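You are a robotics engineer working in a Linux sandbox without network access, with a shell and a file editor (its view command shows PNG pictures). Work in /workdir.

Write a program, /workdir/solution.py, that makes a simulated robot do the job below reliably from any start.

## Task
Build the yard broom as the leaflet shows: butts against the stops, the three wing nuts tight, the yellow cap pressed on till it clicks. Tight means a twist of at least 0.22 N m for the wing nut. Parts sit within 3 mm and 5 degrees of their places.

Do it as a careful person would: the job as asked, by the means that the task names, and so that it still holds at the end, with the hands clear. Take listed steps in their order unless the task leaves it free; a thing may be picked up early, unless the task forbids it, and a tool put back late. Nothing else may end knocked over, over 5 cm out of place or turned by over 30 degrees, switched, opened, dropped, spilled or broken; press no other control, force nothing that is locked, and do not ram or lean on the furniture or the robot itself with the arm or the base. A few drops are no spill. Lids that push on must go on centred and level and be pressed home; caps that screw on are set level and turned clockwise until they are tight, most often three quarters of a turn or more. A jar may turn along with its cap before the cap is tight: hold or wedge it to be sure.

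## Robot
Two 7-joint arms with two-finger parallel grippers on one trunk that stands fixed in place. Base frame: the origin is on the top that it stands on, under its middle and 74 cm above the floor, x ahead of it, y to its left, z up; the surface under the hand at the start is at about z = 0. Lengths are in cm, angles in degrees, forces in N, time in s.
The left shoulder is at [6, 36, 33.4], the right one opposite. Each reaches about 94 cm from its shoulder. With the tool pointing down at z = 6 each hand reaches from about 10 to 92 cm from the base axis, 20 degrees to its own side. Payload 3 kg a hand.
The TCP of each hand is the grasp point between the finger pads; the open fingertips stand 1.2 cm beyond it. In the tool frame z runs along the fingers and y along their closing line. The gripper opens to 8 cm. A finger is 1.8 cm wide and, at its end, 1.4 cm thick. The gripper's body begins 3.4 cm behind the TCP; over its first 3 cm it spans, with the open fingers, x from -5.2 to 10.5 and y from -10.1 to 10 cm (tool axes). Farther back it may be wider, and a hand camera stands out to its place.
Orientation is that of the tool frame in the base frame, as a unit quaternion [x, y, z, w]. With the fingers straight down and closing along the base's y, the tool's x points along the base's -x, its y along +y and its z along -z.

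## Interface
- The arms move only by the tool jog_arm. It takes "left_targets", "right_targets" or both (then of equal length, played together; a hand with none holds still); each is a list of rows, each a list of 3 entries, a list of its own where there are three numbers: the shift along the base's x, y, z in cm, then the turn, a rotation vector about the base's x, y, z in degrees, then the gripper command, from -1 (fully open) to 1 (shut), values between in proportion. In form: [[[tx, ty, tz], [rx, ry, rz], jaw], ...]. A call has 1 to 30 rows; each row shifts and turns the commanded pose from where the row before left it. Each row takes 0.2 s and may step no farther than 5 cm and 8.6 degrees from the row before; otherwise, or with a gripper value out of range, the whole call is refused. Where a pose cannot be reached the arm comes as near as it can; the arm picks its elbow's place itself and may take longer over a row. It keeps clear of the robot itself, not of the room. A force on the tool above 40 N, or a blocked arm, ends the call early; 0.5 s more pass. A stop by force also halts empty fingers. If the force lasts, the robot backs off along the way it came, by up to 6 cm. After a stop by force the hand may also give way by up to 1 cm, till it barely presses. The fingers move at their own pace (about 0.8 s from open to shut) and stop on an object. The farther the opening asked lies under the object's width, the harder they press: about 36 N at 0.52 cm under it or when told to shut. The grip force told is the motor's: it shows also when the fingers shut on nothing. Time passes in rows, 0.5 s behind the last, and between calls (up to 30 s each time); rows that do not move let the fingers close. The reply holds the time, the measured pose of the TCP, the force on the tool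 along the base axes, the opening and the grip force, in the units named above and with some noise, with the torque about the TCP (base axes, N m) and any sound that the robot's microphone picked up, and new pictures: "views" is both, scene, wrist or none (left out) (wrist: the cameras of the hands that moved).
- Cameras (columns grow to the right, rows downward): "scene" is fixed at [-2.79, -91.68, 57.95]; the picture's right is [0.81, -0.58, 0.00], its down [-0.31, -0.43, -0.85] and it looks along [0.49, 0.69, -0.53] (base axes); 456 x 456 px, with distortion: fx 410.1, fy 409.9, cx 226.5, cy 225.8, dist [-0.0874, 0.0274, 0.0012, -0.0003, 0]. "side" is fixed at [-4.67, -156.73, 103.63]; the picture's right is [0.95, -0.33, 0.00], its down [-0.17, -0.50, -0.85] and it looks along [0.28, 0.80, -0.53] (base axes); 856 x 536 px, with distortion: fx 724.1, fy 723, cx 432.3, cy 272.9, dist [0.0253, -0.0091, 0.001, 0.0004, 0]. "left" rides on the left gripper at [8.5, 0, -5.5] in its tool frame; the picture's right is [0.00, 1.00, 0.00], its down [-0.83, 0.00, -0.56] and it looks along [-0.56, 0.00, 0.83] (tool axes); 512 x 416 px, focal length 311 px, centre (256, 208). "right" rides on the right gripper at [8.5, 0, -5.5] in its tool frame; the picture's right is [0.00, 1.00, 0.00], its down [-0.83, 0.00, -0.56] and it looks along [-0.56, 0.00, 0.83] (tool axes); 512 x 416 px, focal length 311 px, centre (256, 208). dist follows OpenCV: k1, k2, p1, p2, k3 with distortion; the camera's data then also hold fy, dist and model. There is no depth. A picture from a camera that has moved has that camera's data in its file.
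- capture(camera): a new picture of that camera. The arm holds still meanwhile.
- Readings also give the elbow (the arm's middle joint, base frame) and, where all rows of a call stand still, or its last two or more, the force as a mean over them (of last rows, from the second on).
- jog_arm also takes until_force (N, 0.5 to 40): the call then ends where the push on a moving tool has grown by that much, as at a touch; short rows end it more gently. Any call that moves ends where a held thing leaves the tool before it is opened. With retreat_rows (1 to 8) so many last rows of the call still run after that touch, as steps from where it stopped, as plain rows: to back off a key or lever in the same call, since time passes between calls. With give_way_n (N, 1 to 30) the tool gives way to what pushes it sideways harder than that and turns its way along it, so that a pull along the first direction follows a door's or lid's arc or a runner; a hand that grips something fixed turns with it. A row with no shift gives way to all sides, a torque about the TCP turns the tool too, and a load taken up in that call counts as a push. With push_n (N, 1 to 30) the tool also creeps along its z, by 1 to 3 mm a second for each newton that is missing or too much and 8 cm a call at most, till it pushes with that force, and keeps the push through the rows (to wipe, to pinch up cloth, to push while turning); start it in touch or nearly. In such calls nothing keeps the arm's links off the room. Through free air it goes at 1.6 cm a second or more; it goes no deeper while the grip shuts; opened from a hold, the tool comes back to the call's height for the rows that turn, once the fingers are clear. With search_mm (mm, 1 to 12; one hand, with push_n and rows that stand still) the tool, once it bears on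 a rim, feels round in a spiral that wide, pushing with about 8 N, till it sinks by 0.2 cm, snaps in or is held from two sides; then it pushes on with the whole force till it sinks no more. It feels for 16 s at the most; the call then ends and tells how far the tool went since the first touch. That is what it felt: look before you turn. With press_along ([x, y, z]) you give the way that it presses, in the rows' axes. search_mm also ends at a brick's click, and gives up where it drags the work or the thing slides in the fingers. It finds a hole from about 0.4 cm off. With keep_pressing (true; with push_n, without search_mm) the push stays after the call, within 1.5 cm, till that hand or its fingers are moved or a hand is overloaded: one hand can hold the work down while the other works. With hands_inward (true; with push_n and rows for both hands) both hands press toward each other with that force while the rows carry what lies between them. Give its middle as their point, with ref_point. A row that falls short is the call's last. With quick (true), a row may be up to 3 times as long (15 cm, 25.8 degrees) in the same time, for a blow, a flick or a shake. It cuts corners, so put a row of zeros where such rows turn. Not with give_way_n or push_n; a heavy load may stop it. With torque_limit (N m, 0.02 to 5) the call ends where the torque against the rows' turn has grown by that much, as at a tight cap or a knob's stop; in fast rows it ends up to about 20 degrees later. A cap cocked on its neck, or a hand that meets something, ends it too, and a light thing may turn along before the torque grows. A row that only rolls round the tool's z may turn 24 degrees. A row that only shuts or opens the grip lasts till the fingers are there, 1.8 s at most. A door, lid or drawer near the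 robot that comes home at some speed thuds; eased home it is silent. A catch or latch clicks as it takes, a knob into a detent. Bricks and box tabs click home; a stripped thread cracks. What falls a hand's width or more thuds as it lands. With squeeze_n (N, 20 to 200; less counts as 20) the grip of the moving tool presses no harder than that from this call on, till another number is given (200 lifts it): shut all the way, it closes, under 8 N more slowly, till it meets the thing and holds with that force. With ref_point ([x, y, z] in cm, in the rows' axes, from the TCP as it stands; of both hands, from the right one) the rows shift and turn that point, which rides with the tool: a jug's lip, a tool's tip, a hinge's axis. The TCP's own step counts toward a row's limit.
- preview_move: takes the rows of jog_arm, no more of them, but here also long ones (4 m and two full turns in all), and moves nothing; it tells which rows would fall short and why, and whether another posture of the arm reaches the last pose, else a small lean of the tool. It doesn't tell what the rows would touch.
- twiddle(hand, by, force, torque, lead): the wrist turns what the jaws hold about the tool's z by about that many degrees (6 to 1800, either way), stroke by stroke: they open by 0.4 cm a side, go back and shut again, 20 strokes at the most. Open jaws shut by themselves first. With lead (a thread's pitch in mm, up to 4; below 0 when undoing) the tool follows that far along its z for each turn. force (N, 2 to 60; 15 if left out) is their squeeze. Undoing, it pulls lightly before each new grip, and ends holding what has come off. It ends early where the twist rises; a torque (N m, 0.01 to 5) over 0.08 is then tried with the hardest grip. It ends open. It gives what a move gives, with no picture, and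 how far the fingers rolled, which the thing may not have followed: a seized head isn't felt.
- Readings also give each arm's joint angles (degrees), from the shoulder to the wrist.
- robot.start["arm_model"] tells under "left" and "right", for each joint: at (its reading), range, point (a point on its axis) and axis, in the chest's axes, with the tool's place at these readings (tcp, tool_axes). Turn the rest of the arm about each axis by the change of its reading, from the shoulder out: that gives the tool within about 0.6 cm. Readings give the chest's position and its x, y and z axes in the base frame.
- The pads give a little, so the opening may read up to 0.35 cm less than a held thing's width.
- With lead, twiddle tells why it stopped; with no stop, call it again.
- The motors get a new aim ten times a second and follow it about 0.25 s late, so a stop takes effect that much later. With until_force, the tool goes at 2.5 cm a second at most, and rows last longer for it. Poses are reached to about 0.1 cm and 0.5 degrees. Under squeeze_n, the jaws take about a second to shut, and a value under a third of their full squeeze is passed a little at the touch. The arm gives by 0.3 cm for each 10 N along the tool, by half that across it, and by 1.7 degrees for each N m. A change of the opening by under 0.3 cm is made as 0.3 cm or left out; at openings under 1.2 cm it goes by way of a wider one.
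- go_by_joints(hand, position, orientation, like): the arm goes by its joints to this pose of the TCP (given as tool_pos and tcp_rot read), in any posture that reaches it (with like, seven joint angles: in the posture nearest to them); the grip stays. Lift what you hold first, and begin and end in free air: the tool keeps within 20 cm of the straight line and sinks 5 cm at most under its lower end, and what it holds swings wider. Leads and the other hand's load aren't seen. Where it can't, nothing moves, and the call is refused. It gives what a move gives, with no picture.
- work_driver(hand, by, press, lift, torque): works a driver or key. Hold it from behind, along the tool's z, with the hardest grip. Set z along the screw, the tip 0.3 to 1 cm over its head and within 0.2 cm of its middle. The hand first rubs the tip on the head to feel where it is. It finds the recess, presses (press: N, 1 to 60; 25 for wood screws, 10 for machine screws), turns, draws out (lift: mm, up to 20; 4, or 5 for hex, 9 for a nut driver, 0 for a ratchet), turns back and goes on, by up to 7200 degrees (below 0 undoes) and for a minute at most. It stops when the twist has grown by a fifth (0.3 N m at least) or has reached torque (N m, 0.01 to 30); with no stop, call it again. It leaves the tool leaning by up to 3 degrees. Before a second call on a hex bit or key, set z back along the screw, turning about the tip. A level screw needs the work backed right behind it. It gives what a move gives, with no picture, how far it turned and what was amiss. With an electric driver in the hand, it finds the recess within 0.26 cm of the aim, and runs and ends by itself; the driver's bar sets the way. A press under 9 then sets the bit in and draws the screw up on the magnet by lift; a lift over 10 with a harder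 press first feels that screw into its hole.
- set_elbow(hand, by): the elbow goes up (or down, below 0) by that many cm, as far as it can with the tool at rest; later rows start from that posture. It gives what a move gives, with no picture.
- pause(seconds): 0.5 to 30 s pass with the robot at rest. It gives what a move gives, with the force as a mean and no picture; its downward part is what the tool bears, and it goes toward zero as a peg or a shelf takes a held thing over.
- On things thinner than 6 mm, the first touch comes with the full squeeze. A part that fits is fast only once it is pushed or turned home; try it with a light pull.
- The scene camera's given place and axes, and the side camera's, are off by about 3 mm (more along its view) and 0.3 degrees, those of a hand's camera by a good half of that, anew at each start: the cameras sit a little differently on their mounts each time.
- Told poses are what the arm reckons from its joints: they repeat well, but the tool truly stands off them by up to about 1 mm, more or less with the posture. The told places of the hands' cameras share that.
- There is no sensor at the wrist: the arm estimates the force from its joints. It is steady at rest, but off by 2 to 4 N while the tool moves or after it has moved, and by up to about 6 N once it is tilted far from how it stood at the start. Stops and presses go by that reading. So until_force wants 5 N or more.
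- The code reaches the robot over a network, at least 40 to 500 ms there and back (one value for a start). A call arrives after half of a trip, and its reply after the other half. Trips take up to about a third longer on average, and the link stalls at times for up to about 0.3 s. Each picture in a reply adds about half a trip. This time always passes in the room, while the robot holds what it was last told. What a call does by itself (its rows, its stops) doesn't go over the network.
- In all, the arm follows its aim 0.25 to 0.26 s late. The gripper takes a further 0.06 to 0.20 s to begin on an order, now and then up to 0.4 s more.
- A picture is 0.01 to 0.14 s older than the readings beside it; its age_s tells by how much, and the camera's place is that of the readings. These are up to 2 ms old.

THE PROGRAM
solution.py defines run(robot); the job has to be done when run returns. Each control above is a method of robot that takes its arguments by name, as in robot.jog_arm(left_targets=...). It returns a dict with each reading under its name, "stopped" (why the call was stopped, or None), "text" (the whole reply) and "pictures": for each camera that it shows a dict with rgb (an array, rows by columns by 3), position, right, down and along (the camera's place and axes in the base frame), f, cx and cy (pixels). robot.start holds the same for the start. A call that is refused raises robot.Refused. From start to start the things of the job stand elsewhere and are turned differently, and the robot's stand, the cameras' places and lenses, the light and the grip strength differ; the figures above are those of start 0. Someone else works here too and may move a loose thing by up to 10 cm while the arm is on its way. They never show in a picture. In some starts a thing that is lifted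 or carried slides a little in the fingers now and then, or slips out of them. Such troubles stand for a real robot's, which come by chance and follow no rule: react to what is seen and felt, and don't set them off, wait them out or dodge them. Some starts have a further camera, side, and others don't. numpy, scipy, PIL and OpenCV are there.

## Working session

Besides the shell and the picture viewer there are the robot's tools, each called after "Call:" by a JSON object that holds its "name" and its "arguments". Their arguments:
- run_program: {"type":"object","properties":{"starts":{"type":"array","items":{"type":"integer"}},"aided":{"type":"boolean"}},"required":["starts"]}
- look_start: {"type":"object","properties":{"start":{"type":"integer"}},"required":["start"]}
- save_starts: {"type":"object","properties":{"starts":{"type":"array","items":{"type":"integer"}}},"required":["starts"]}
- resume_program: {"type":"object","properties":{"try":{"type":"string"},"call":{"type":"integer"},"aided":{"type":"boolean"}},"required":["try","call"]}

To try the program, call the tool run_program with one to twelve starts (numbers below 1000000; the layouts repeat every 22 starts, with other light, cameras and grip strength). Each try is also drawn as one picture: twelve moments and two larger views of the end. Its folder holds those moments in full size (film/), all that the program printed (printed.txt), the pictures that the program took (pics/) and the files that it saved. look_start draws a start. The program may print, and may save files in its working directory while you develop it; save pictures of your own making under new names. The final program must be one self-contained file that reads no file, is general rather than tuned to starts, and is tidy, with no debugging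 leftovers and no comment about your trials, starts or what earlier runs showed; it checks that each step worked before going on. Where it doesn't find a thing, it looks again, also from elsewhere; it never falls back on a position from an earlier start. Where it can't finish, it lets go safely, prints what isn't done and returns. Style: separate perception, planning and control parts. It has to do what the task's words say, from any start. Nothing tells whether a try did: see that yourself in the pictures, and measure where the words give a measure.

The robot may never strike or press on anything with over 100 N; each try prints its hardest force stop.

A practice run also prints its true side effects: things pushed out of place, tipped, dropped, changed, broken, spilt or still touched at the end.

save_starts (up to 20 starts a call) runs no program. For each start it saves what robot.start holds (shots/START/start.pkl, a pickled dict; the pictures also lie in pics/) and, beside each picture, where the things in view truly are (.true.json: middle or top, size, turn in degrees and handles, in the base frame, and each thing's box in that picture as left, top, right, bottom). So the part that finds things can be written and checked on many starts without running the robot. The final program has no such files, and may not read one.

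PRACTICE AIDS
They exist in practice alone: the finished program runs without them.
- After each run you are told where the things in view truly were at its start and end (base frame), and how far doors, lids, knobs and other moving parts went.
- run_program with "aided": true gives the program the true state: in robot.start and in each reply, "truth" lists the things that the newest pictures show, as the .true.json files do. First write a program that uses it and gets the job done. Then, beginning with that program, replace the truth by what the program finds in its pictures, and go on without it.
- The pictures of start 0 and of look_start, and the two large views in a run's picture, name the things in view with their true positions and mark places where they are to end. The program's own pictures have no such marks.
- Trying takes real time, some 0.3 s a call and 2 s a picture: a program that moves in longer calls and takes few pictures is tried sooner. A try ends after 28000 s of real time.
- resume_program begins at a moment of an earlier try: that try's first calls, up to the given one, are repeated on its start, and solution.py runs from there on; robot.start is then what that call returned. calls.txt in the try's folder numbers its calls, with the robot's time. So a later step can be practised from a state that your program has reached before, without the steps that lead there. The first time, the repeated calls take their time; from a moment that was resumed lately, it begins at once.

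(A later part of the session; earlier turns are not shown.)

```bash
cd /workdir && sed -n 1,520p src/p40_plan.py
```

```text
# ======================================================================================
# Planning. A stance is a tool pose as six numbers: x, y, z, yaw, pitch and roll.
# ======================================================================================

# A solid is a box with a pad round it, in a thing's axes turned by yaw.
Solid = namedtuple("Solid", "low high pad yaw", defaults=[0.0, 0.0])
Kind = namedtuple("Kind", "name solids shape find grasps rest seats", defaults=[None] * 5)
# A grasp: the tool's pose in the thing's axes, the width between the fingers and their opening
# before. An exact one is fit for assembly. The hand first looks from peek farther on the camera's
# side, and it sets the thing down with the pitch put, which may tip the thing over. With touch,
# the fingertips go on down till they meet what the thing lies on. A blind one takes what it finds
# between the fingers. Shut fingers drag a thing.
Grasp = namedtuple("Grasp", "tool width opening cost exact peek put touch blind", defaults=[0.0, False, 0.0, 0.0, False, False])
# A transfer takes a thing to a target on the table or, with a seat, into the broom.
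Transfer = namedtuple("Transfer", "thing arm grasp target seat", defaults=[None])

GRID = np.array(list(itertools.product(*map(np.arange, *TABLE))))
FINGERTIP = 1.2
LIFT, HOVER = 3.0, 7.0
NUT_GRIP, WING_CLEARANCE = FINGERTIP + 0.35, 4.6
# How far the plans keep an arm from the rest of the robot: as a rule, and where nothing else will do.
CAUTION, DARING = 1.5, -1.5
LAST_RESORT = 30
MOST_MOVES, MOST_TROUBLES = 60, 10
# The angle by which the handle's hole may be off the top, and the stroke that rolls the handle a quarter turn.
MOST_ROLL, QUARTER_ROLL = 18.0, 3.8


class Thing:
    """Something on the table. Once it is in the broom it has a seat: its pose in the shell's axes.

    Some parts have yet to be brought home after that. The pose of the handle leaves out how far it lies rolled.
    """

    def __init__(self, kind, pose):
        self.kind, self.pose, self.seat, self.lost = kind, pose, None, False
        self.home, self.half_turns, self.roll = False, 0, 0.0

    @property
    def middle(self):
        return self.pose(middle_of(self.kind))

    @property
    def body(self):
        return moved(self.pose, balls(self.kind.solids))


def grid_cells(spots):
    """The numbers of the points of GRID that lie nearest to these spots."""
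    size = np.int32(TABLE[1] - TABLE[0])
    return np.clip(np.int32(np.round(spots - TABLE[0])), 0, size - 1) @ (size[1], 1)


def corners(solid):
    return np.array(list(itertools.product(*zip(solid.low, solid.high))))


def balls(solids, spacing=1.5):
    """Rows of x, y, z and radius that fill these solids."""
    return np.vstack([moved(Pose.flat(0, 0, 0, solid.yaw), np.array(list(itertools.product(
        *(np.linspace(a, b, int(np.ceil((b - a) / spacing)) + 1) for a, b in zip(solid.low, solid.high)), [solid.pad]))))
        for solid in solids])


def middle_of(kind):
    return np.mean([np.add(solid.low, solid.high) / 2 for solid in kind.solids if not solid.yaw], axis=0)


def lowest(body):
    return np.min(body[:, 2] - body[:, 3])


def moved(pose, body):
    return np.column_stack([pose(body[:, :3]), body[:, 3]])


@functools.lru_cache(maxsize=None)
def gripper_balls(opening):
    inner = opening / 2
    fingers = [Solid((-0.9, min(side * a, side * b), z0), (0.9, max(side * a, side * b), z1)) for side in (1, -1)
               for a, b, z0, z1 in ((inner, inner + 1.4, -0.6, FINGERTIP), (inner + 0.3, inner + 2.3, -3.4, -1.8))]
    housing = [Solid((-1.6, -8.6, -8.9), (1.6, 8.6, -4.9), 1.5), Solid((-5.2, -1.8, -8.5), (-5.2, 1.8, -4.5)),
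               Solid((9.23, 0, -6.58), (9.23, 0, -6.58), 1.85), Solid((4, 0, -9), (8, 0, -9), 1.2),
               Solid((0, 0, -22), (0, 0, -14), 6.0)]
    return np.vstack([balls(fingers, 1.0), balls(housing, 2.0)])


def gap_between(body, other):
    """The least distance between two sets of balls."""
    a, b = body.reshape(-1, 1, 4), other.reshape(1, -1, 4)
    return np.min(np.linalg.norm(a[..., :3] - b[..., :3], axis=-1) - a[..., 3] - b[..., 3])


class Obstacles:
    """The solids of some things."""

    def __init__(self, things):
        pairs = [(thing, solid) for thing in things for solid in thing.kind.solids]
        self.things = [thing for thing, _ in pairs]
        low, high, origins = np.reshape([(s.low, s.high, t.pose.p) for t, s in pairs], (-1, 3, 3)).transpose(1, 0, 2)
        self.axes = np.reshape([t.pose.R @ turn(s.yaw * EZ) if s.yaw else t.pose.R for t, s in pairs], (-1, 3, 3))
        self.centres = origins + np.einsum("nij,nj->ni", self.axes, (low + high) / 2)
        self.halves = (high - low) / 2
        self.pads = np.array([solid.pad for _, solid in pairs])
        self.spans = np.einsum("nij,nj->ni", np.abs(self.axes), self.halves) + self.pads[:, None]

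    def clearances(self, spots, z=1.5):
        """How far each of these spots, at this height over the table, is from the nearest solid."""
        points = np.column_stack([spots[:, :2], np.full(len(spots), z)])
        local = np.einsum("pnj,njk->pnk", points[:, None] - self.centres, self.axes)
        return np.min(np.linalg.norm(np.maximum(np.abs(local) - self.halves, 0), axis=-1) - self.pads, axis=1)

    def gaps(self, body, reach):
        """How near these balls come to each solid, counted up to reach; below zero they are in it."""
        span = body[:, 3].max() + reach
        low, high = body[:, :3].min(0) - span, body[:, :3].max(0) + span
        gaps = np.full(len(self.things), float(reach))
        for n in np.flatnonzero(np.all((self.centres + self.spans > low) & (self.centres - self.spans < high), 1)):
            beyond = np.abs((body[:, :3] - self.centres[n]) @ self.axes[n]) - self.halves[n]
            outside = np.maximum(beyond, 0)
            distances = np.sqrt(np.einsum("ij,ij->i", outside, outside))
            if not distances.all():
                distances += np.minimum(beyond.max(1), 0)
            gaps[n] = min(np.min(distances - body[:, 3]) - self.pads[n], reach)
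        return gaps

    def near(self, body, margin):
        """The things that come nearer to these balls than the margin."""
        return list(dict.fromkeys(self.things[n] for n in np.flatnonzero(self.gaps(body, margin) < margin)))

    def arm_gaps(self, arm, stances):
        """How deep an arm's links go into each solid. The robot keeps clear of itself."""
        return self.gaps(arm.links(stances), 0.0) * [thing.kind not in (ARM_BASE, POLE) for thing in self.things]

    def pin(self, body):
        """Whether anything lies on top of these balls."""
        return np.any(self.gaps(body + (0, 0, 1.2, 0), 0.0) < self.gaps(body, 0.0) - 0.5)


def stance_axes(stances):
    return Rotation.from_euler("ZYX", stances[..., 3:] * (1, -1, 1), degrees=True).as_matrix() * (-1, 1, -1)


def stance_pose(stance):
    return Pose(stance[:3], stance_axes(stance))


def raised(stance, by):
    return stance + (0, 0, by, 0, 0, 0)


def backed(stance, by, aside=0.0):
    """The stance drawn back along the tool, and shifted toward the camera's side."""
    return stance + np.r_[stance_axes(stance) @ (aside, 0, -by), 0, 0, 0]


def between(a, b, step, angle):
    """The stances that lead evenly from a to b in steps no longer than these, b among them."""
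    change = b - a
    count = max(np.linalg.norm(change[:3]) / step, (np.hypot(*change[3:5]) + abs(change[5])) / angle, 1)
    return np.linspace(a, b, int(np.ceil(count - 1e-9)) + 1)[1:]


class Arm:
    """What one arm can reach with its elbow up."""
    UPPER, FORE, WRIST, HAND, LEAST_STRETCH = 32.66, 39.28, 8.8, 20.7, 20.8
    HAND_BULK = np.array([(0, 0, -1, 2.6), (9.2, 0, -6.6, 1.0), (0, -7, -6.9, 2.3), (0, 7, -6.9, 2.3), (0, 0, -6.9, 2.3),
                          (0, 0, -14, 5.5), (0, 0, -20.7, 4.9)])

    def __init__(self, side, model, chest):
        self.side = side
        self.shoulder = np.add(chest, model["point"][0])
        self.sense = -np.sign(model["axis"][0][2])
        self.mid_roll = np.mean(model["range"][6]) * self.sense
        self.half_roll = np.ptp(model["range"][6]) / 2
        self.parking, self.wall = None, abs(self.shoulder[1]) + 15.0

    @property
    def cramped(self):
        """Whether the elbow can get to the wall on the left. Till that has been seen, it counts as near."""
        return self.wall - self.shoulder[1] < 42

    def stance(self, pose):
        """The stance of a tool pose, with the yaw that lies in the range of the last joint."""
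        yaw, pitch, roll = Rotation.from_matrix(pose.R * (-1, 1, -1)).as_euler("ZYX", degrees=True)
        middle = self.mid_yaw(pose.p)
        return np.array([*pose.p, middle + wrap(yaw - middle), -pitch, roll])

    def posture(self, stances):
        """Per stance: the tool's axes, the level way outward, the way from wrist to hand, the wrist, the forearm's slope."""
        stances = np.atleast_2d(stances)
        axes = stance_axes(stances)
        along = axes[:, :, 2]
        hub = stances[:, :3] - self.HAND * along - self.shoulder
        outward = unit(hub * (1, 1, 0))
        offset = unit(outward - np.sum(outward * along, 1, keepdims=True) * along)
        wrist = hub - self.WRIST * offset
        stretch = np.linalg.norm(wrist, axis=1)
        bend = np.arccos(np.clip((self.FORE ** 2 + stretch ** 2 - self.UPPER ** 2) / (2 * self.FORE * stretch), -1, 1))
        return axes, outward, offset, wrist, np.arcsin(wrist[:, 2] / stretch) - bend

    def mid_yaw(self, point):
        """The tool's yaw at this point with the last joint in the middle of its range."""
        return heading(point - self.shoulder) + self.mid_roll

    def ease(self, stances):
        return self.eases(stances).min()

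    def eases(self, stances):
        """How far each of these stances is from the arm's limits; below zero it is out of reach.

        A tool that leans sideways counts as a limit, for it makes the elbow swing out.
        """
        axes, outward, offset, wrist, slope = self.posture(stances)
        along, stretch = axes[:, :, 2], np.linalg.norm(wrist, axis=1)
        flex = np.degrees(slope - np.arctan2(np.sum(outward * along, 1), -along[:, 2])) + 77.9
        aside = np.degrees(np.arcsin(np.abs(np.sum(np.cross(outward, EZ) * along, 1))))
        roll = np.degrees(np.arctan2(np.sum(offset * axes[:, :, 1], 1), -np.sum(offset * axes[:, :, 0], 1)))
        return np.min([stretch - self.LEAST_STRETCH, 69.5 - stretch, np.sum(wrist * outward, 1) - 11.0,
                       (flex + 22.0 - 1.5 * aside) / 2, (21.5 - aside) / 3,
                       (self.half_roll - 6.0 - 0.6 * aside - np.abs(wrap(-roll - self.mid_roll))) / 4], axis=0)

    def comfort(self, points):
        """How far within its reach each of these points on the table lies, for a tool that points down."""
        own, other = (np.linalg.norm((points - self.shoulder * (1, side, 1))[..., :2], axis=-1) for side in (1, -1))
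        return np.min([own - self.LEAST_STRETCH - 9.5, 75.0 - own, other - 24.0], axis=0)

    def forearm(self, stances):
        """Per stance: the tool's axes, the level way outward, and five points from the wrist to the elbow."""
        axes, outward, _, wrist, slope = self.posture(stances)
        along = np.cos(slope)[:, None] * outward + np.sin(slope)[:, None] * EZ
        return axes, outward, (self.shoulder + wrist)[:, None] - np.linspace(0, self.FORE, 5)[:, None] * along[:, None]

    def links(self, stances):
        """Balls that fill the wrist and the forearm at these stances, with room for the elbow to drift."""
        _, outward, points = self.forearm(stances)
        centres = np.vstack([points + aside * np.cross(outward, EZ)[:, None] for aside in (-5.5, 5.5)]).reshape(-1, 3)
        return np.column_stack([centres, np.tile(np.linspace(7.0, 10.0, 5), len(centres) // 5)])

    def bulk(self, stances):
        """Per stance, balls from the fingers to the elbow, as wide as the robot keeps its other parts from them."""
        axes, _, points = self.forearm(stances)
        hand = self.HAND_BULK[:, :3] @ axes.transpose(0, 2, 1) + np.atleast_2d(stances)[:, None, :3]
        radii = np.tile(np.r_[self.HAND_BULK[:, 3], 8.5, 8, 8, 8, 8.8], (len(hand), 1))
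        return np.dstack([np.hstack([hand, points]), radii])

    def barrier(self, stance):
        """Balls round all that the other arm must keep from while this one is at a stance."""
        bulk, = self.bulk(stance)
        return np.vstack([bulk, [(*self.shoulder + share * (bulk[-1, :3] - self.shoulder), 11.3) for share in (0.33, 0.66)],
                          [(*self.shoulder[:2], z, radius) for z, radius in ((3, 12), (11, 12), (self.shoulder[2], 14.3))],
                          [(-0.6, 0, z, 6.0) for z in (2, 10)]])

    def passes(self, stances, barrier, margin):
        return gap_between(self.bulk(stances), barrier) > margin

    def squared(self, stance, joints):
        """Joint angles near these that put the elbow in the upright plane through shoulder and hand."""
        outward = heading(self.posture(stance)[1][0])
        return [-self.sense * outward, joints[1], 0.0, joints[3], 0.0, joints[5], self.sense * (stance[3] - outward)]


def lowest_corner(pitch):
    """How far the lower corner of a fingertip lies under the TCP."""
    return FINGERTIP * np.cos(np.radians(pitch)) + 0.9 * abs(np.sin(np.radians(pitch)))


def leaning(x, tips, pitches, width, opening, cost, exact=False, peek=0.0):
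    """Grasps across a thing's x axis, the fingertips at the height tips; they lean where an upright hand has no room."""
    return [Grasp(tool_pose((x, 0, tips + lowest_corner(pitch)), yaw, pitch), width, opening, cost + abs(pitch) / 10,
                  exact, peek, pitch) for pitch in pitches for yaw in (0, 180)]


def shell_grasps(pose):
    """By the walls of the handle's channel or, where those are out of reach, by a stud."""
    return (leaning(2.3, SHELL_FLOOR + 0.12, [0], 3.34, 5.0, 0, True)
            + [grasp for x in (2.5, 5.9) for grasp in leaning(x, SHELL_FLOOR + 0.08, (-18, -10, 10, 18), 3.34, 5.0, 2 * x, True)]
            + [Grasp(tool_pose(stud + (STOP_TOP + 0.2 + FINGERTIP) * EZ, yaw), 2 * STUD_RADIUS, 2.4, LAST_RESORT)
               for stud in STUDS[:2] for yaw in (0, 180)])


def cover_grasps(pose):
    """By the knob; the exact ones bring a hole into the camera's view."""
    return [Grasp(tool_pose((KNOB_X, y, COVER_THICK + 0.15 + FINGERTIP), yaw), KNOB_WIDTH, 3.8, 0, y * yaw < 0, 2.0)
            for y in (0, 2.9, -2.9) for yaw in (90, -90)]


def bar_grasps(pose):
    """The exact ones bring a hole into the camera's view. On top of other things, the fingers go as deep as they can."""
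    depth = min(BAR_THICK + 0.4, pose.p[2] - 0.03)
    return [Grasp(tool_pose((0, y, FINGERTIP - deep), yaw), 2 * BAR_HALF[0], 4.2, cost + max(abs(y) - 3.5, 0),
                  y * yaw < 0 and abs(y) < 4, 2.0, touch=deep < BAR_THICK + 0.2)
            for y in (0, 3.5, -3.5, 5.5, -5.5) for yaw in (90, -90) for deep, cost in ((depth, 0), (0.0, LAST_RESORT))]


def bundle_grasps(pose):
    """The exact ones have the tie in the camera's view."""
    upright = [Grasp(tool_pose((x, 0, FINGERTIP - 0.6), yaw), width, width + 1.3, abs(x - 17) / 2,
                     yaw == 0 and 12 < x < 17, max(x - 5, 0) * (yaw == 0 and x < 17))
               for x, width in ((16, 2.1), (13.5, 2.0), (22, 2.3), (28, 2.6), (7.5, 1.8), (3, 1.8)) for yaw in (0, 180)]
    return upright + [grasp for x, radius in ((1.2, 0.9), (4, 0.9), (25, 1.23), (29, 1.33))
                      for grasp in leaning(x, 0.1 - radius, (-32, -18, 18, 32), 2 * radius, 2 * radius + 1.3, abs(x - 17) / 2)]


def handle_grasps(pose):
    return [Grasp(tool_pose((x, 0, FINGERTIP - 0.9), yaw), 2 * radius, 4.0, abs(x - 15) / 4, yaw == 0 and x < 12, 3.0)
            for x, radius in ((10.8, HANDLE_RADIUS), (16, HANDLE_RADIUS), (23, SPIGOT_RADIUS)) for yaw in (0, 180)]


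def washer_grasps(pose):
    """Across any diameter of a washer that lies level, across the level one of a washer that leans."""
    if is_level(pose):
        on_rest = abs(pose.p[2] - WASHERS_ON_TRAY[0][2]) < 0.15
        tips = -WASHER_THICK - 0.1 if on_rest else 0.12 - WASHER_THICK
        return [Grasp(tool_pose((0, 0, tips + FINGERTIP), yaw, pitch), 2 * WASHER_RADIUS, 3.4,
                      abs(pitch) / 2 + (yaw % 180 > 0), True, -6.0, pitch, not on_rest)
                for yaw in range(0, 360, 180 if on_rest else 30) for pitch in (0, -14)]
    downhill = heading(pose.R[:, 2])
    return [Grasp(pose.inv() @ tool_pose(pose.p + aside * level(downhill) + (FINGERTIP - 0.35) * EZ, downhill + yaw),
                  2 * WASHER_RADIUS, 3.4, 4 * aside) for aside in (0.0, 0.35, 0.65) for yaw in (0, 180)]


def grip_grasps(pose):
    """A standing grip is laid on its side where that can be done."""
    width = 2 * GRIP_RADIUS
    if not is_upright(pose, 0):
        return [Grasp(tool_pose((x, 0, FINGERTIP - 1.1), yaw), width, 4.6, abs(x - 6) / 2, yaw == 0 and x == 6)
                for x in (6.0, 2.5, 9.5) for yaw in (0, 180)]
    return [Grasp(pose.inv() @ tool_pose(pose(x * EX), yaw, pitch), width, 5.0, cost, put=put)
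            for x, pitch, put, cost in ((9.0, 40, -48, 0), (9.0, -55, 28, 1), (9.0, 26, -48, 2), (9.6, 0, 0, LAST_RESORT))
            for yaw in range(0, 360, 15)]


def cap_grasps(pose):
    width = 2 * CAP_RADIUS
    if not is_upright(pose, 0):
        return [Grasp(tool_pose((1.3, 0, FINGERTIP - 1.05), yaw), width, 4.2, 0, yaw == 0) for yaw in (0, 180)]
    return [Grasp(pose.inv() @ tool_pose(pose.p + (lowest_corner(pitch) + 0.2) * EZ, yaw, pitch), width, 4.2, cost, put=put)
            for pitch, put, cost in ((-45, 28, 0), (28, -45, 0), (0, 0, LAST_RESORT)) for yaw in range(0, 360, 15)]


def nut_grasps(pose):
    """An upright nut is taken by its boss; a lying one by its wing tips, so as to be stood up or, if it dips, laid flat.

    One that is hemmed in is taken askew, or higher up. Taken end to end, it would stay wedged on the finger between its wings.
    """
    if is_upright(pose, 2):
        return (leaning(0, 0.15, [0], 2 * BOSS_RADIUS, 2.8, 0, True, -6.0)
                + leaning(0, BOSS_HEIGHT + 0.1, (0, -15, 15), 2 * WING_HALF, 1.6, LAST_RESORT))
    thread, dips = heading(pose.R[:, 2]), pose.R[2, 2] < -0.25
    floor, span = pose(BOSS_HEIGHT * EZ)[2] - BOSS_RADIUS * np.hypot(*pose.R[:2, 2]), 2 * WING[:, 0].max()
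    outline = pose([(side * x, 0, z) for x, z in [(BOSS_RADIUS, 0), *WING] for side in (1, -1)])

    def grasp(point, tips, yaw, pitch, *more, put):
        spot = point * (1, 1, 0) + (floor + tips + lowest_corner(pitch)) * EZ
        return Grasp(pose.inv() @ tool_pose(spot, thread + yaw, pitch), *more, put=put, touch=dips and tips < 0.2)

    def pinch(askew, yaw, pitch):
        across = outline @ level(thread + askew + 90)
        middle = outline[[across.argmin(), across.argmax()]].mean(0) - 0.012 * pitch * level(thread + askew + yaw)
        cost = LAST_RESORT + 3 * dips + abs(askew) / 6 + abs(pitch) / 6
        return grasp(middle, 0.08, askew + yaw, pitch, np.ptp(across), np.ptp(across) + 1.2, cost, put=pitch)

    tippings = (((180, 0, -NUT_DIP), (0, 0, NUT_DIP), (180, 15, 15 - NUT_DIP), (0, -15, NUT_DIP - 15)) if dips
                else ((180, 20, -48), (0, -40, 28)))
    return ([grasp(pose((1.45 + 0.012 * abs(pitch)) * EZ), 0.08, yaw, pitch, span, 4.6, LAST_RESORT * dips, put=put)
             for yaw, pitch, put in tippings]
            + [pinch(askew, yaw, 0) for askew in (0, -18, 18, -38, 38) for yaw in (0, 180)]
            + [pinch(askew, yaw, pitch) for askew in (-56, 56) for yaw in (0, 180) for pitch in (0, -15, 15)]
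            + [grasp(pose(BOSS_HEIGHT / 2 * EZ), 1.0, yaw, pitch, BOSS_HEIGHT, 2.2, LAST_RESORT + 20 + abs(pitch) / 6, put=pitch)
               for yaw in (90, -90) for pitch in (0, -12, 12)])


def blind_grasps(kind, spot, obstacles):
    """For a small part at a spot: those ways of the fingers round it that get deepest among the obstacles."""
    width, opening = 1.5, 3.4 if kind is WASHER else 4.6
    fingers, ways = np.vstack([gripper_balls(width), gripper_balls(opening)]), []
    for yaw, aside in itertools.product(range(0, 360, 10), (0, 0.25, -0.25, 0.5, -0.5)):
        tools = (tool_pose((*(spot.p + aside * level(yaw))[:2], tips + FINGERTIP), yaw)
                 for tips in np.arange(spot.p[2] + 0.5, max(spot.p[2] - 1.5, 0.05), -0.05))
        tools = list(itertools.takewhile(lambda tool: not obstacles.near(moved(tool, fingers), 0.11), tools))
        ways += [(tool.p[2] + abs(aside) / 5, tool) for tool in tools[-1:]]
    return [Grasp(spot.inv() @ tool, width, opening, LAST_RESORT + 10 * (height - min(ways, key=lambda way: way[0])[0]),
                  touch=True, blind=True) for height, tool in ways]


def is_level(pose):
    return pose.R[2, 2] > np.cos(np.radians(5.0))


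def rests_level(height):
    """A function that tells how a thing comes to rest on the table when let go at a pose."""
    return lambda pose: Pose.flat(*pose.p[:2], height, pose.yaw)


def bundle_rest(pose):
    return rests_level(0.0)(pose) @ BUNDLE_REST


def tube_rest(radius):
    return lambda pose: standing(pose.p * (1, 1, 0)) if is_upright(pose, 0) else rests_level(radius)(pose)


def rod(start, end, radius):
    return Solid((start + 0.6 * radius, 0, 0), (end - 0.6 * radius, 0, 0), radius)


def plate(top):
    """The outline of shell and cover: two straight boxes, and one along each slanting side."""
    solids = [Solid((-7.4, -12, 0), (0.95, 12, top)), Solid((0.95, -2.33, 0), (7.4, 2.33, top))]
    for a, b in (OUTLINE[1:3], OUTLINE[3:5]):
        start, end = np.array([a, b]) @ turn(heading(b - a) * EZ)[:2, :2]
        solids.append(Solid((*start, 0), (end[0], end[1] + 5.4, top), yaw=heading(b - a)))
    return solids


def slot(number):
    """Where a bundle lies in the shell: the grooves fan out from a point on the handle's side."""
    return (Pose.flat(FAN_CENTRE, 0, SHELL_FLOOR + BUTT_RADIUS, 180 + (number - 3.5) * FAN_STEP)
            @ Pose(STOP_RADIUS * EX))


def on_studs():
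    """Where washer and nut meet on each stud."""
    return [Pose.flat(*stud[:2], 3.5, yaw) for stud in STUDS for yaw in range(0, 180, 30)]


def along_handle(kind):
    """How far from the handle's thick end the mouth of the grip or the cap sits when it is home."""
    return kind.seats[0].p[0] - HANDLE.seats[0].p[0]


def on_handle(x):
    return [Pose((STUDS[2][0] - HANDLE_HOLE + x, 0, SHELL_FLOOR + HANDLE_FLAT))]


SHELL = Kind("shell", plate(SHELL_FLOOR)
             + [Solid((-7.4, -10, 0), (0.8, 10, STOP_TOP)), Solid((1.2, -1.7, 0), (7.2, 1.7, 1.9))]
             + [Solid(stud + STUD_RADIUS * EZ, stud + (STUD_TOP - STUD_RADIUS) * EZ, STUD_RADIUS) for stud in STUDS],
             shell_shape, find_shells, shell_grasps, rests_level(0), [Pose()])
BUNDLE = Kind("bundle", [rod(0, 9.5, BUTT_RADIUS), rod(9, 21, 1.12), rod(20, BUNDLE_LENGTH, 1.4)],
              bundle_shape, find_bundles, bundle_grasps, bundle_rest, [slot(number) for number in range(8)])
BAR = Kind("clamp bar", [Solid((-1.3, -11.8, -BAR_THICK), (1.3, 11.8, 0))], bar_shape, find_bars, bar_grasps,
           rests_level(BAR_THICK), [Pose.flat(KNOB_X, 0, 2.7, yaw) for yaw in (0, 180)])
HANDLE = Kind("handle", [rod(0, HANDLE_STEP, HANDLE_RADIUS), rod(HANDLE_STEP - 1, HANDLE_LENGTH, SPIGOT_RADIUS)],
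              handle_shape, find_handles, handle_grasps, rests_level(HANDLE_RADIUS), on_handle(0))
COVER = Kind("cover", plate(COVER_THICK) + [Solid((KNOB_X - 1, -5.9, 0), (KNOB_X + 1, 5.9, KNOB_TOP))],
             cover_shape, find_covers, cover_grasps, rests_level(0), [Pose(2.8 * EZ)])
WASHER = Kind("washer", [Solid((-0.9, -0.9, -WASHER_THICK), (0.9, 0.9, 0))],
              washer_shape, fit_washer, washer_grasps, rests_level(WASHER_THICK), on_studs())
NUT = Kind("wing nut", [Solid((-0.6, -0.6, 0), (0.6, 0.6, BOSS_HEIGHT)), Solid((-1.5, 0, 1.0), (1.5, 0, 1.7), 0.2)],
           nut_shape, fit_nut, nut_grasps, nut_rest, on_studs())
GRIP = Kind("grip", [rod(0, GRIP_LENGTH, GRIP_RADIUS)], grip_shape, find_grips, grip_grasps,
            tube_rest(GRIP_RADIUS), on_handle(HANDLE_STEP))
CAP = Kind("cap", [Solid((0.7, -0.7, -0.7), (1.6, 0.7, 0.7), 0.7), rod(2.3, CAP_LENGTH, 0.9)],
           cap_shape, find_caps, cap_grasps, tube_rest(CAP_RADIUS), on_handle(HANDLE_LENGTH - CAP_DEPTH))
TRAY = Kind("tray", [Solid((-4.8, -13.5, 0), (4.8, 13.5, TRAY_TOP - 0.1))]
            + [Solid((0.9, y - 0.5, 0), (5.0, y + 0.5, 2.0)) for y in (-7, 7)]
            + [Solid((x - 1.5, y - 0.35, 0), (x + 1.5, y + 0.35, 1.7)) for x, y, _ in WASHERS_ON_TRAY],
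            tray_shape, find_trays)
LEAFLET = Kind("leaflet", [Solid((0, -LEAFLET_HALF, -16), (32, LEAFLET_HALF, 0), 0.3),
                           Solid((10, -LEAFLET_HALF, -16), (32, LEAFLET_HALF, 0), 0.9)])
OTHER_WORK = Kind("other work", [Solid((12, -100, 0), (100, -2, 5)), Solid((31, -100, 0), (100, 0, 30))])
WALL = Kind("wall", [Solid((0, -200, 0), (20, 200, 150))])
ARM_BASE = Kind("robot", [Solid((0, 0, 0), (0, 0, 45), 9.0), Solid((-16, -6.5, 0), (-3, 6.5, 1), 3.0)])
POLE = Kind("pole", [Solid((-4, 0, 0), (0, 0, 60), 5.5)])
# The room that the broom takes, and that which the hands need round and over it.
HEAD_ROOM = Kind("head", plate(3.5) + [Solid(stud + (-1.4, -1.4, 0), stud + (1.4, 1.4, 5.6)) for stud in STUDS])
FAN_ROOM = Kind("fan", [Solid((x - 7, -half, 0), (x, half, 3)) for x, half in zip(range(-7, -35, -7), (11, 12, 13, 14.3))])
TIPS_ROOM = Kind("tips", [Solid((-37, -15.3, 0), (-31, 15.3, 3))])
LANE_ROOM = Kind("lane", [Solid((7, -2.7, 0), (15, 2.7, 3)), Solid((15, -1.3, 0), (35, 1.3, 3))])
TAIL_ROOM = Kind("tail", [Solid((21, -3.0, 0), (47, 3.0, 3))])
HAND_ROOM = Kind("hands", [Solid((-19, -20, 6), (6, 20, 25)), Solid((6, -10, 6), (48, 10, 25))])
SMALL_PARTS = (WASHER, NUT)
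# The leaflet's steps: what is fitted, how many of it, and the room that must be free for it.
STEPS = [(SHELL, 1, HEAD_ROOM), (BUNDLE, 8, FAN_ROOM), (BAR, 1, HEAD_ROOM), (HANDLE, 1, LANE_ROOM), (COVER, 1, HEAD_ROOM),
         (WASHER, 3, HEAD_ROOM), (NUT, 3, TAIL_ROOM), (GRIP, 1, TAIL_ROOM), (CAP, 1, TAIL_ROOM)]


def fit_again(kind, pose, floors, view):
    """The fit of a thing that was last known to be at this pose. A thing that looks the same when turned keeps its axes."""
    middle = pose(middle_of(kind))
    if kind in SMALL_PARTS:
        fit = likeliest([kind.find(middle, floor, [view], pose.R[:, 2]) for floor in floors], pose.R[:, 2])
        if kind is WASHER:
            return fit._replace(pose=Pose(fit.pose.p, swing(pose.R[:, 2], fit.pose.R[:, 2]) @ pose.R))
        return fit if fit.pose.R[:, 0] @ pose.R[:, 0] > 0 else fit._replace(pose=half_turned(fit.pose))
    slack = RAISED if lowest(moved(pose, balls(kind.solids))) > 0.3 else ON_TABLE
    shifts = np.outer(np.arange(-1.2, 1.21, 0.1), pose.R[:, 1]) if kind in (BUNDLE, HANDLE) else level_shifts(1.2, 0.1)
    shifted, = search_pose(kind.shape, [pose], [view], shifts, 2.0)
    fits = [fit_pose(kind.shape, guess, [view], slack, reaches, Pose.flat(*guess(middle_of(kind)), guess.yaw))
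            for guess, reaches in ((pose, (14, 9, 6, 4, 3, 2, 1.5)), (shifted, (6, 4, 3, 2, 1.5)))]
    fit = fits[fits[1].share > fits[0].share + 0.03]
    return on_its_tie(fit, [view]) if kind is BUNDLE else fit


def lies_at(kind, pose, place):
    """Whether a thing at this pose has gone into a place in the broom. A bundle may yet be short of its stop."""
    points = np.zeros(3) if kind in SMALL_PARTS else corners(kind.solids[0])
    off = np.abs(place.inv()(pose(points)) - points - (kind is BUNDLE) * 1.8 * EX)
    return is_level(pose) and np.all(off < {BUNDLE.name: (2.2, 0.6, 0.6), HANDLE.name: (2.0, 1.0, 0.9)}.get(kind.name, (0.6, 0.6, 0.9)))


def survey_tour(left, right, shift):
    """Rows of hand, x, y, pitch and roll that lead from the hands' first y over the whole table."""
    return [(0, 50, max(left, 25), 0, 0),
            (1, 58 + shift, right - 6, -25, 0), (1, 30 + abs(shift), right - 6, -30, 0),
            (0, 46, max(left + 10, 27), -10, 0),
            (1, 30 + abs(shift), right + 16, -30, 0), (1, 58 + shift, right + 16, -25, 0),
            (1, 45, min(right, -25), -10, 0),
            (0, 60 + shift, left - 6, -25, 0), (0, 32 + abs(shift), left - 6, -30, 0),
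            (0, 36 + abs(shift), left + 10, -30, 12), (0, 62 + shift, left + 10, -25, 12)]


class Workshop:
    """What is known of the table, and the plans that follow from it."""

    def __init__(self, arms):
```

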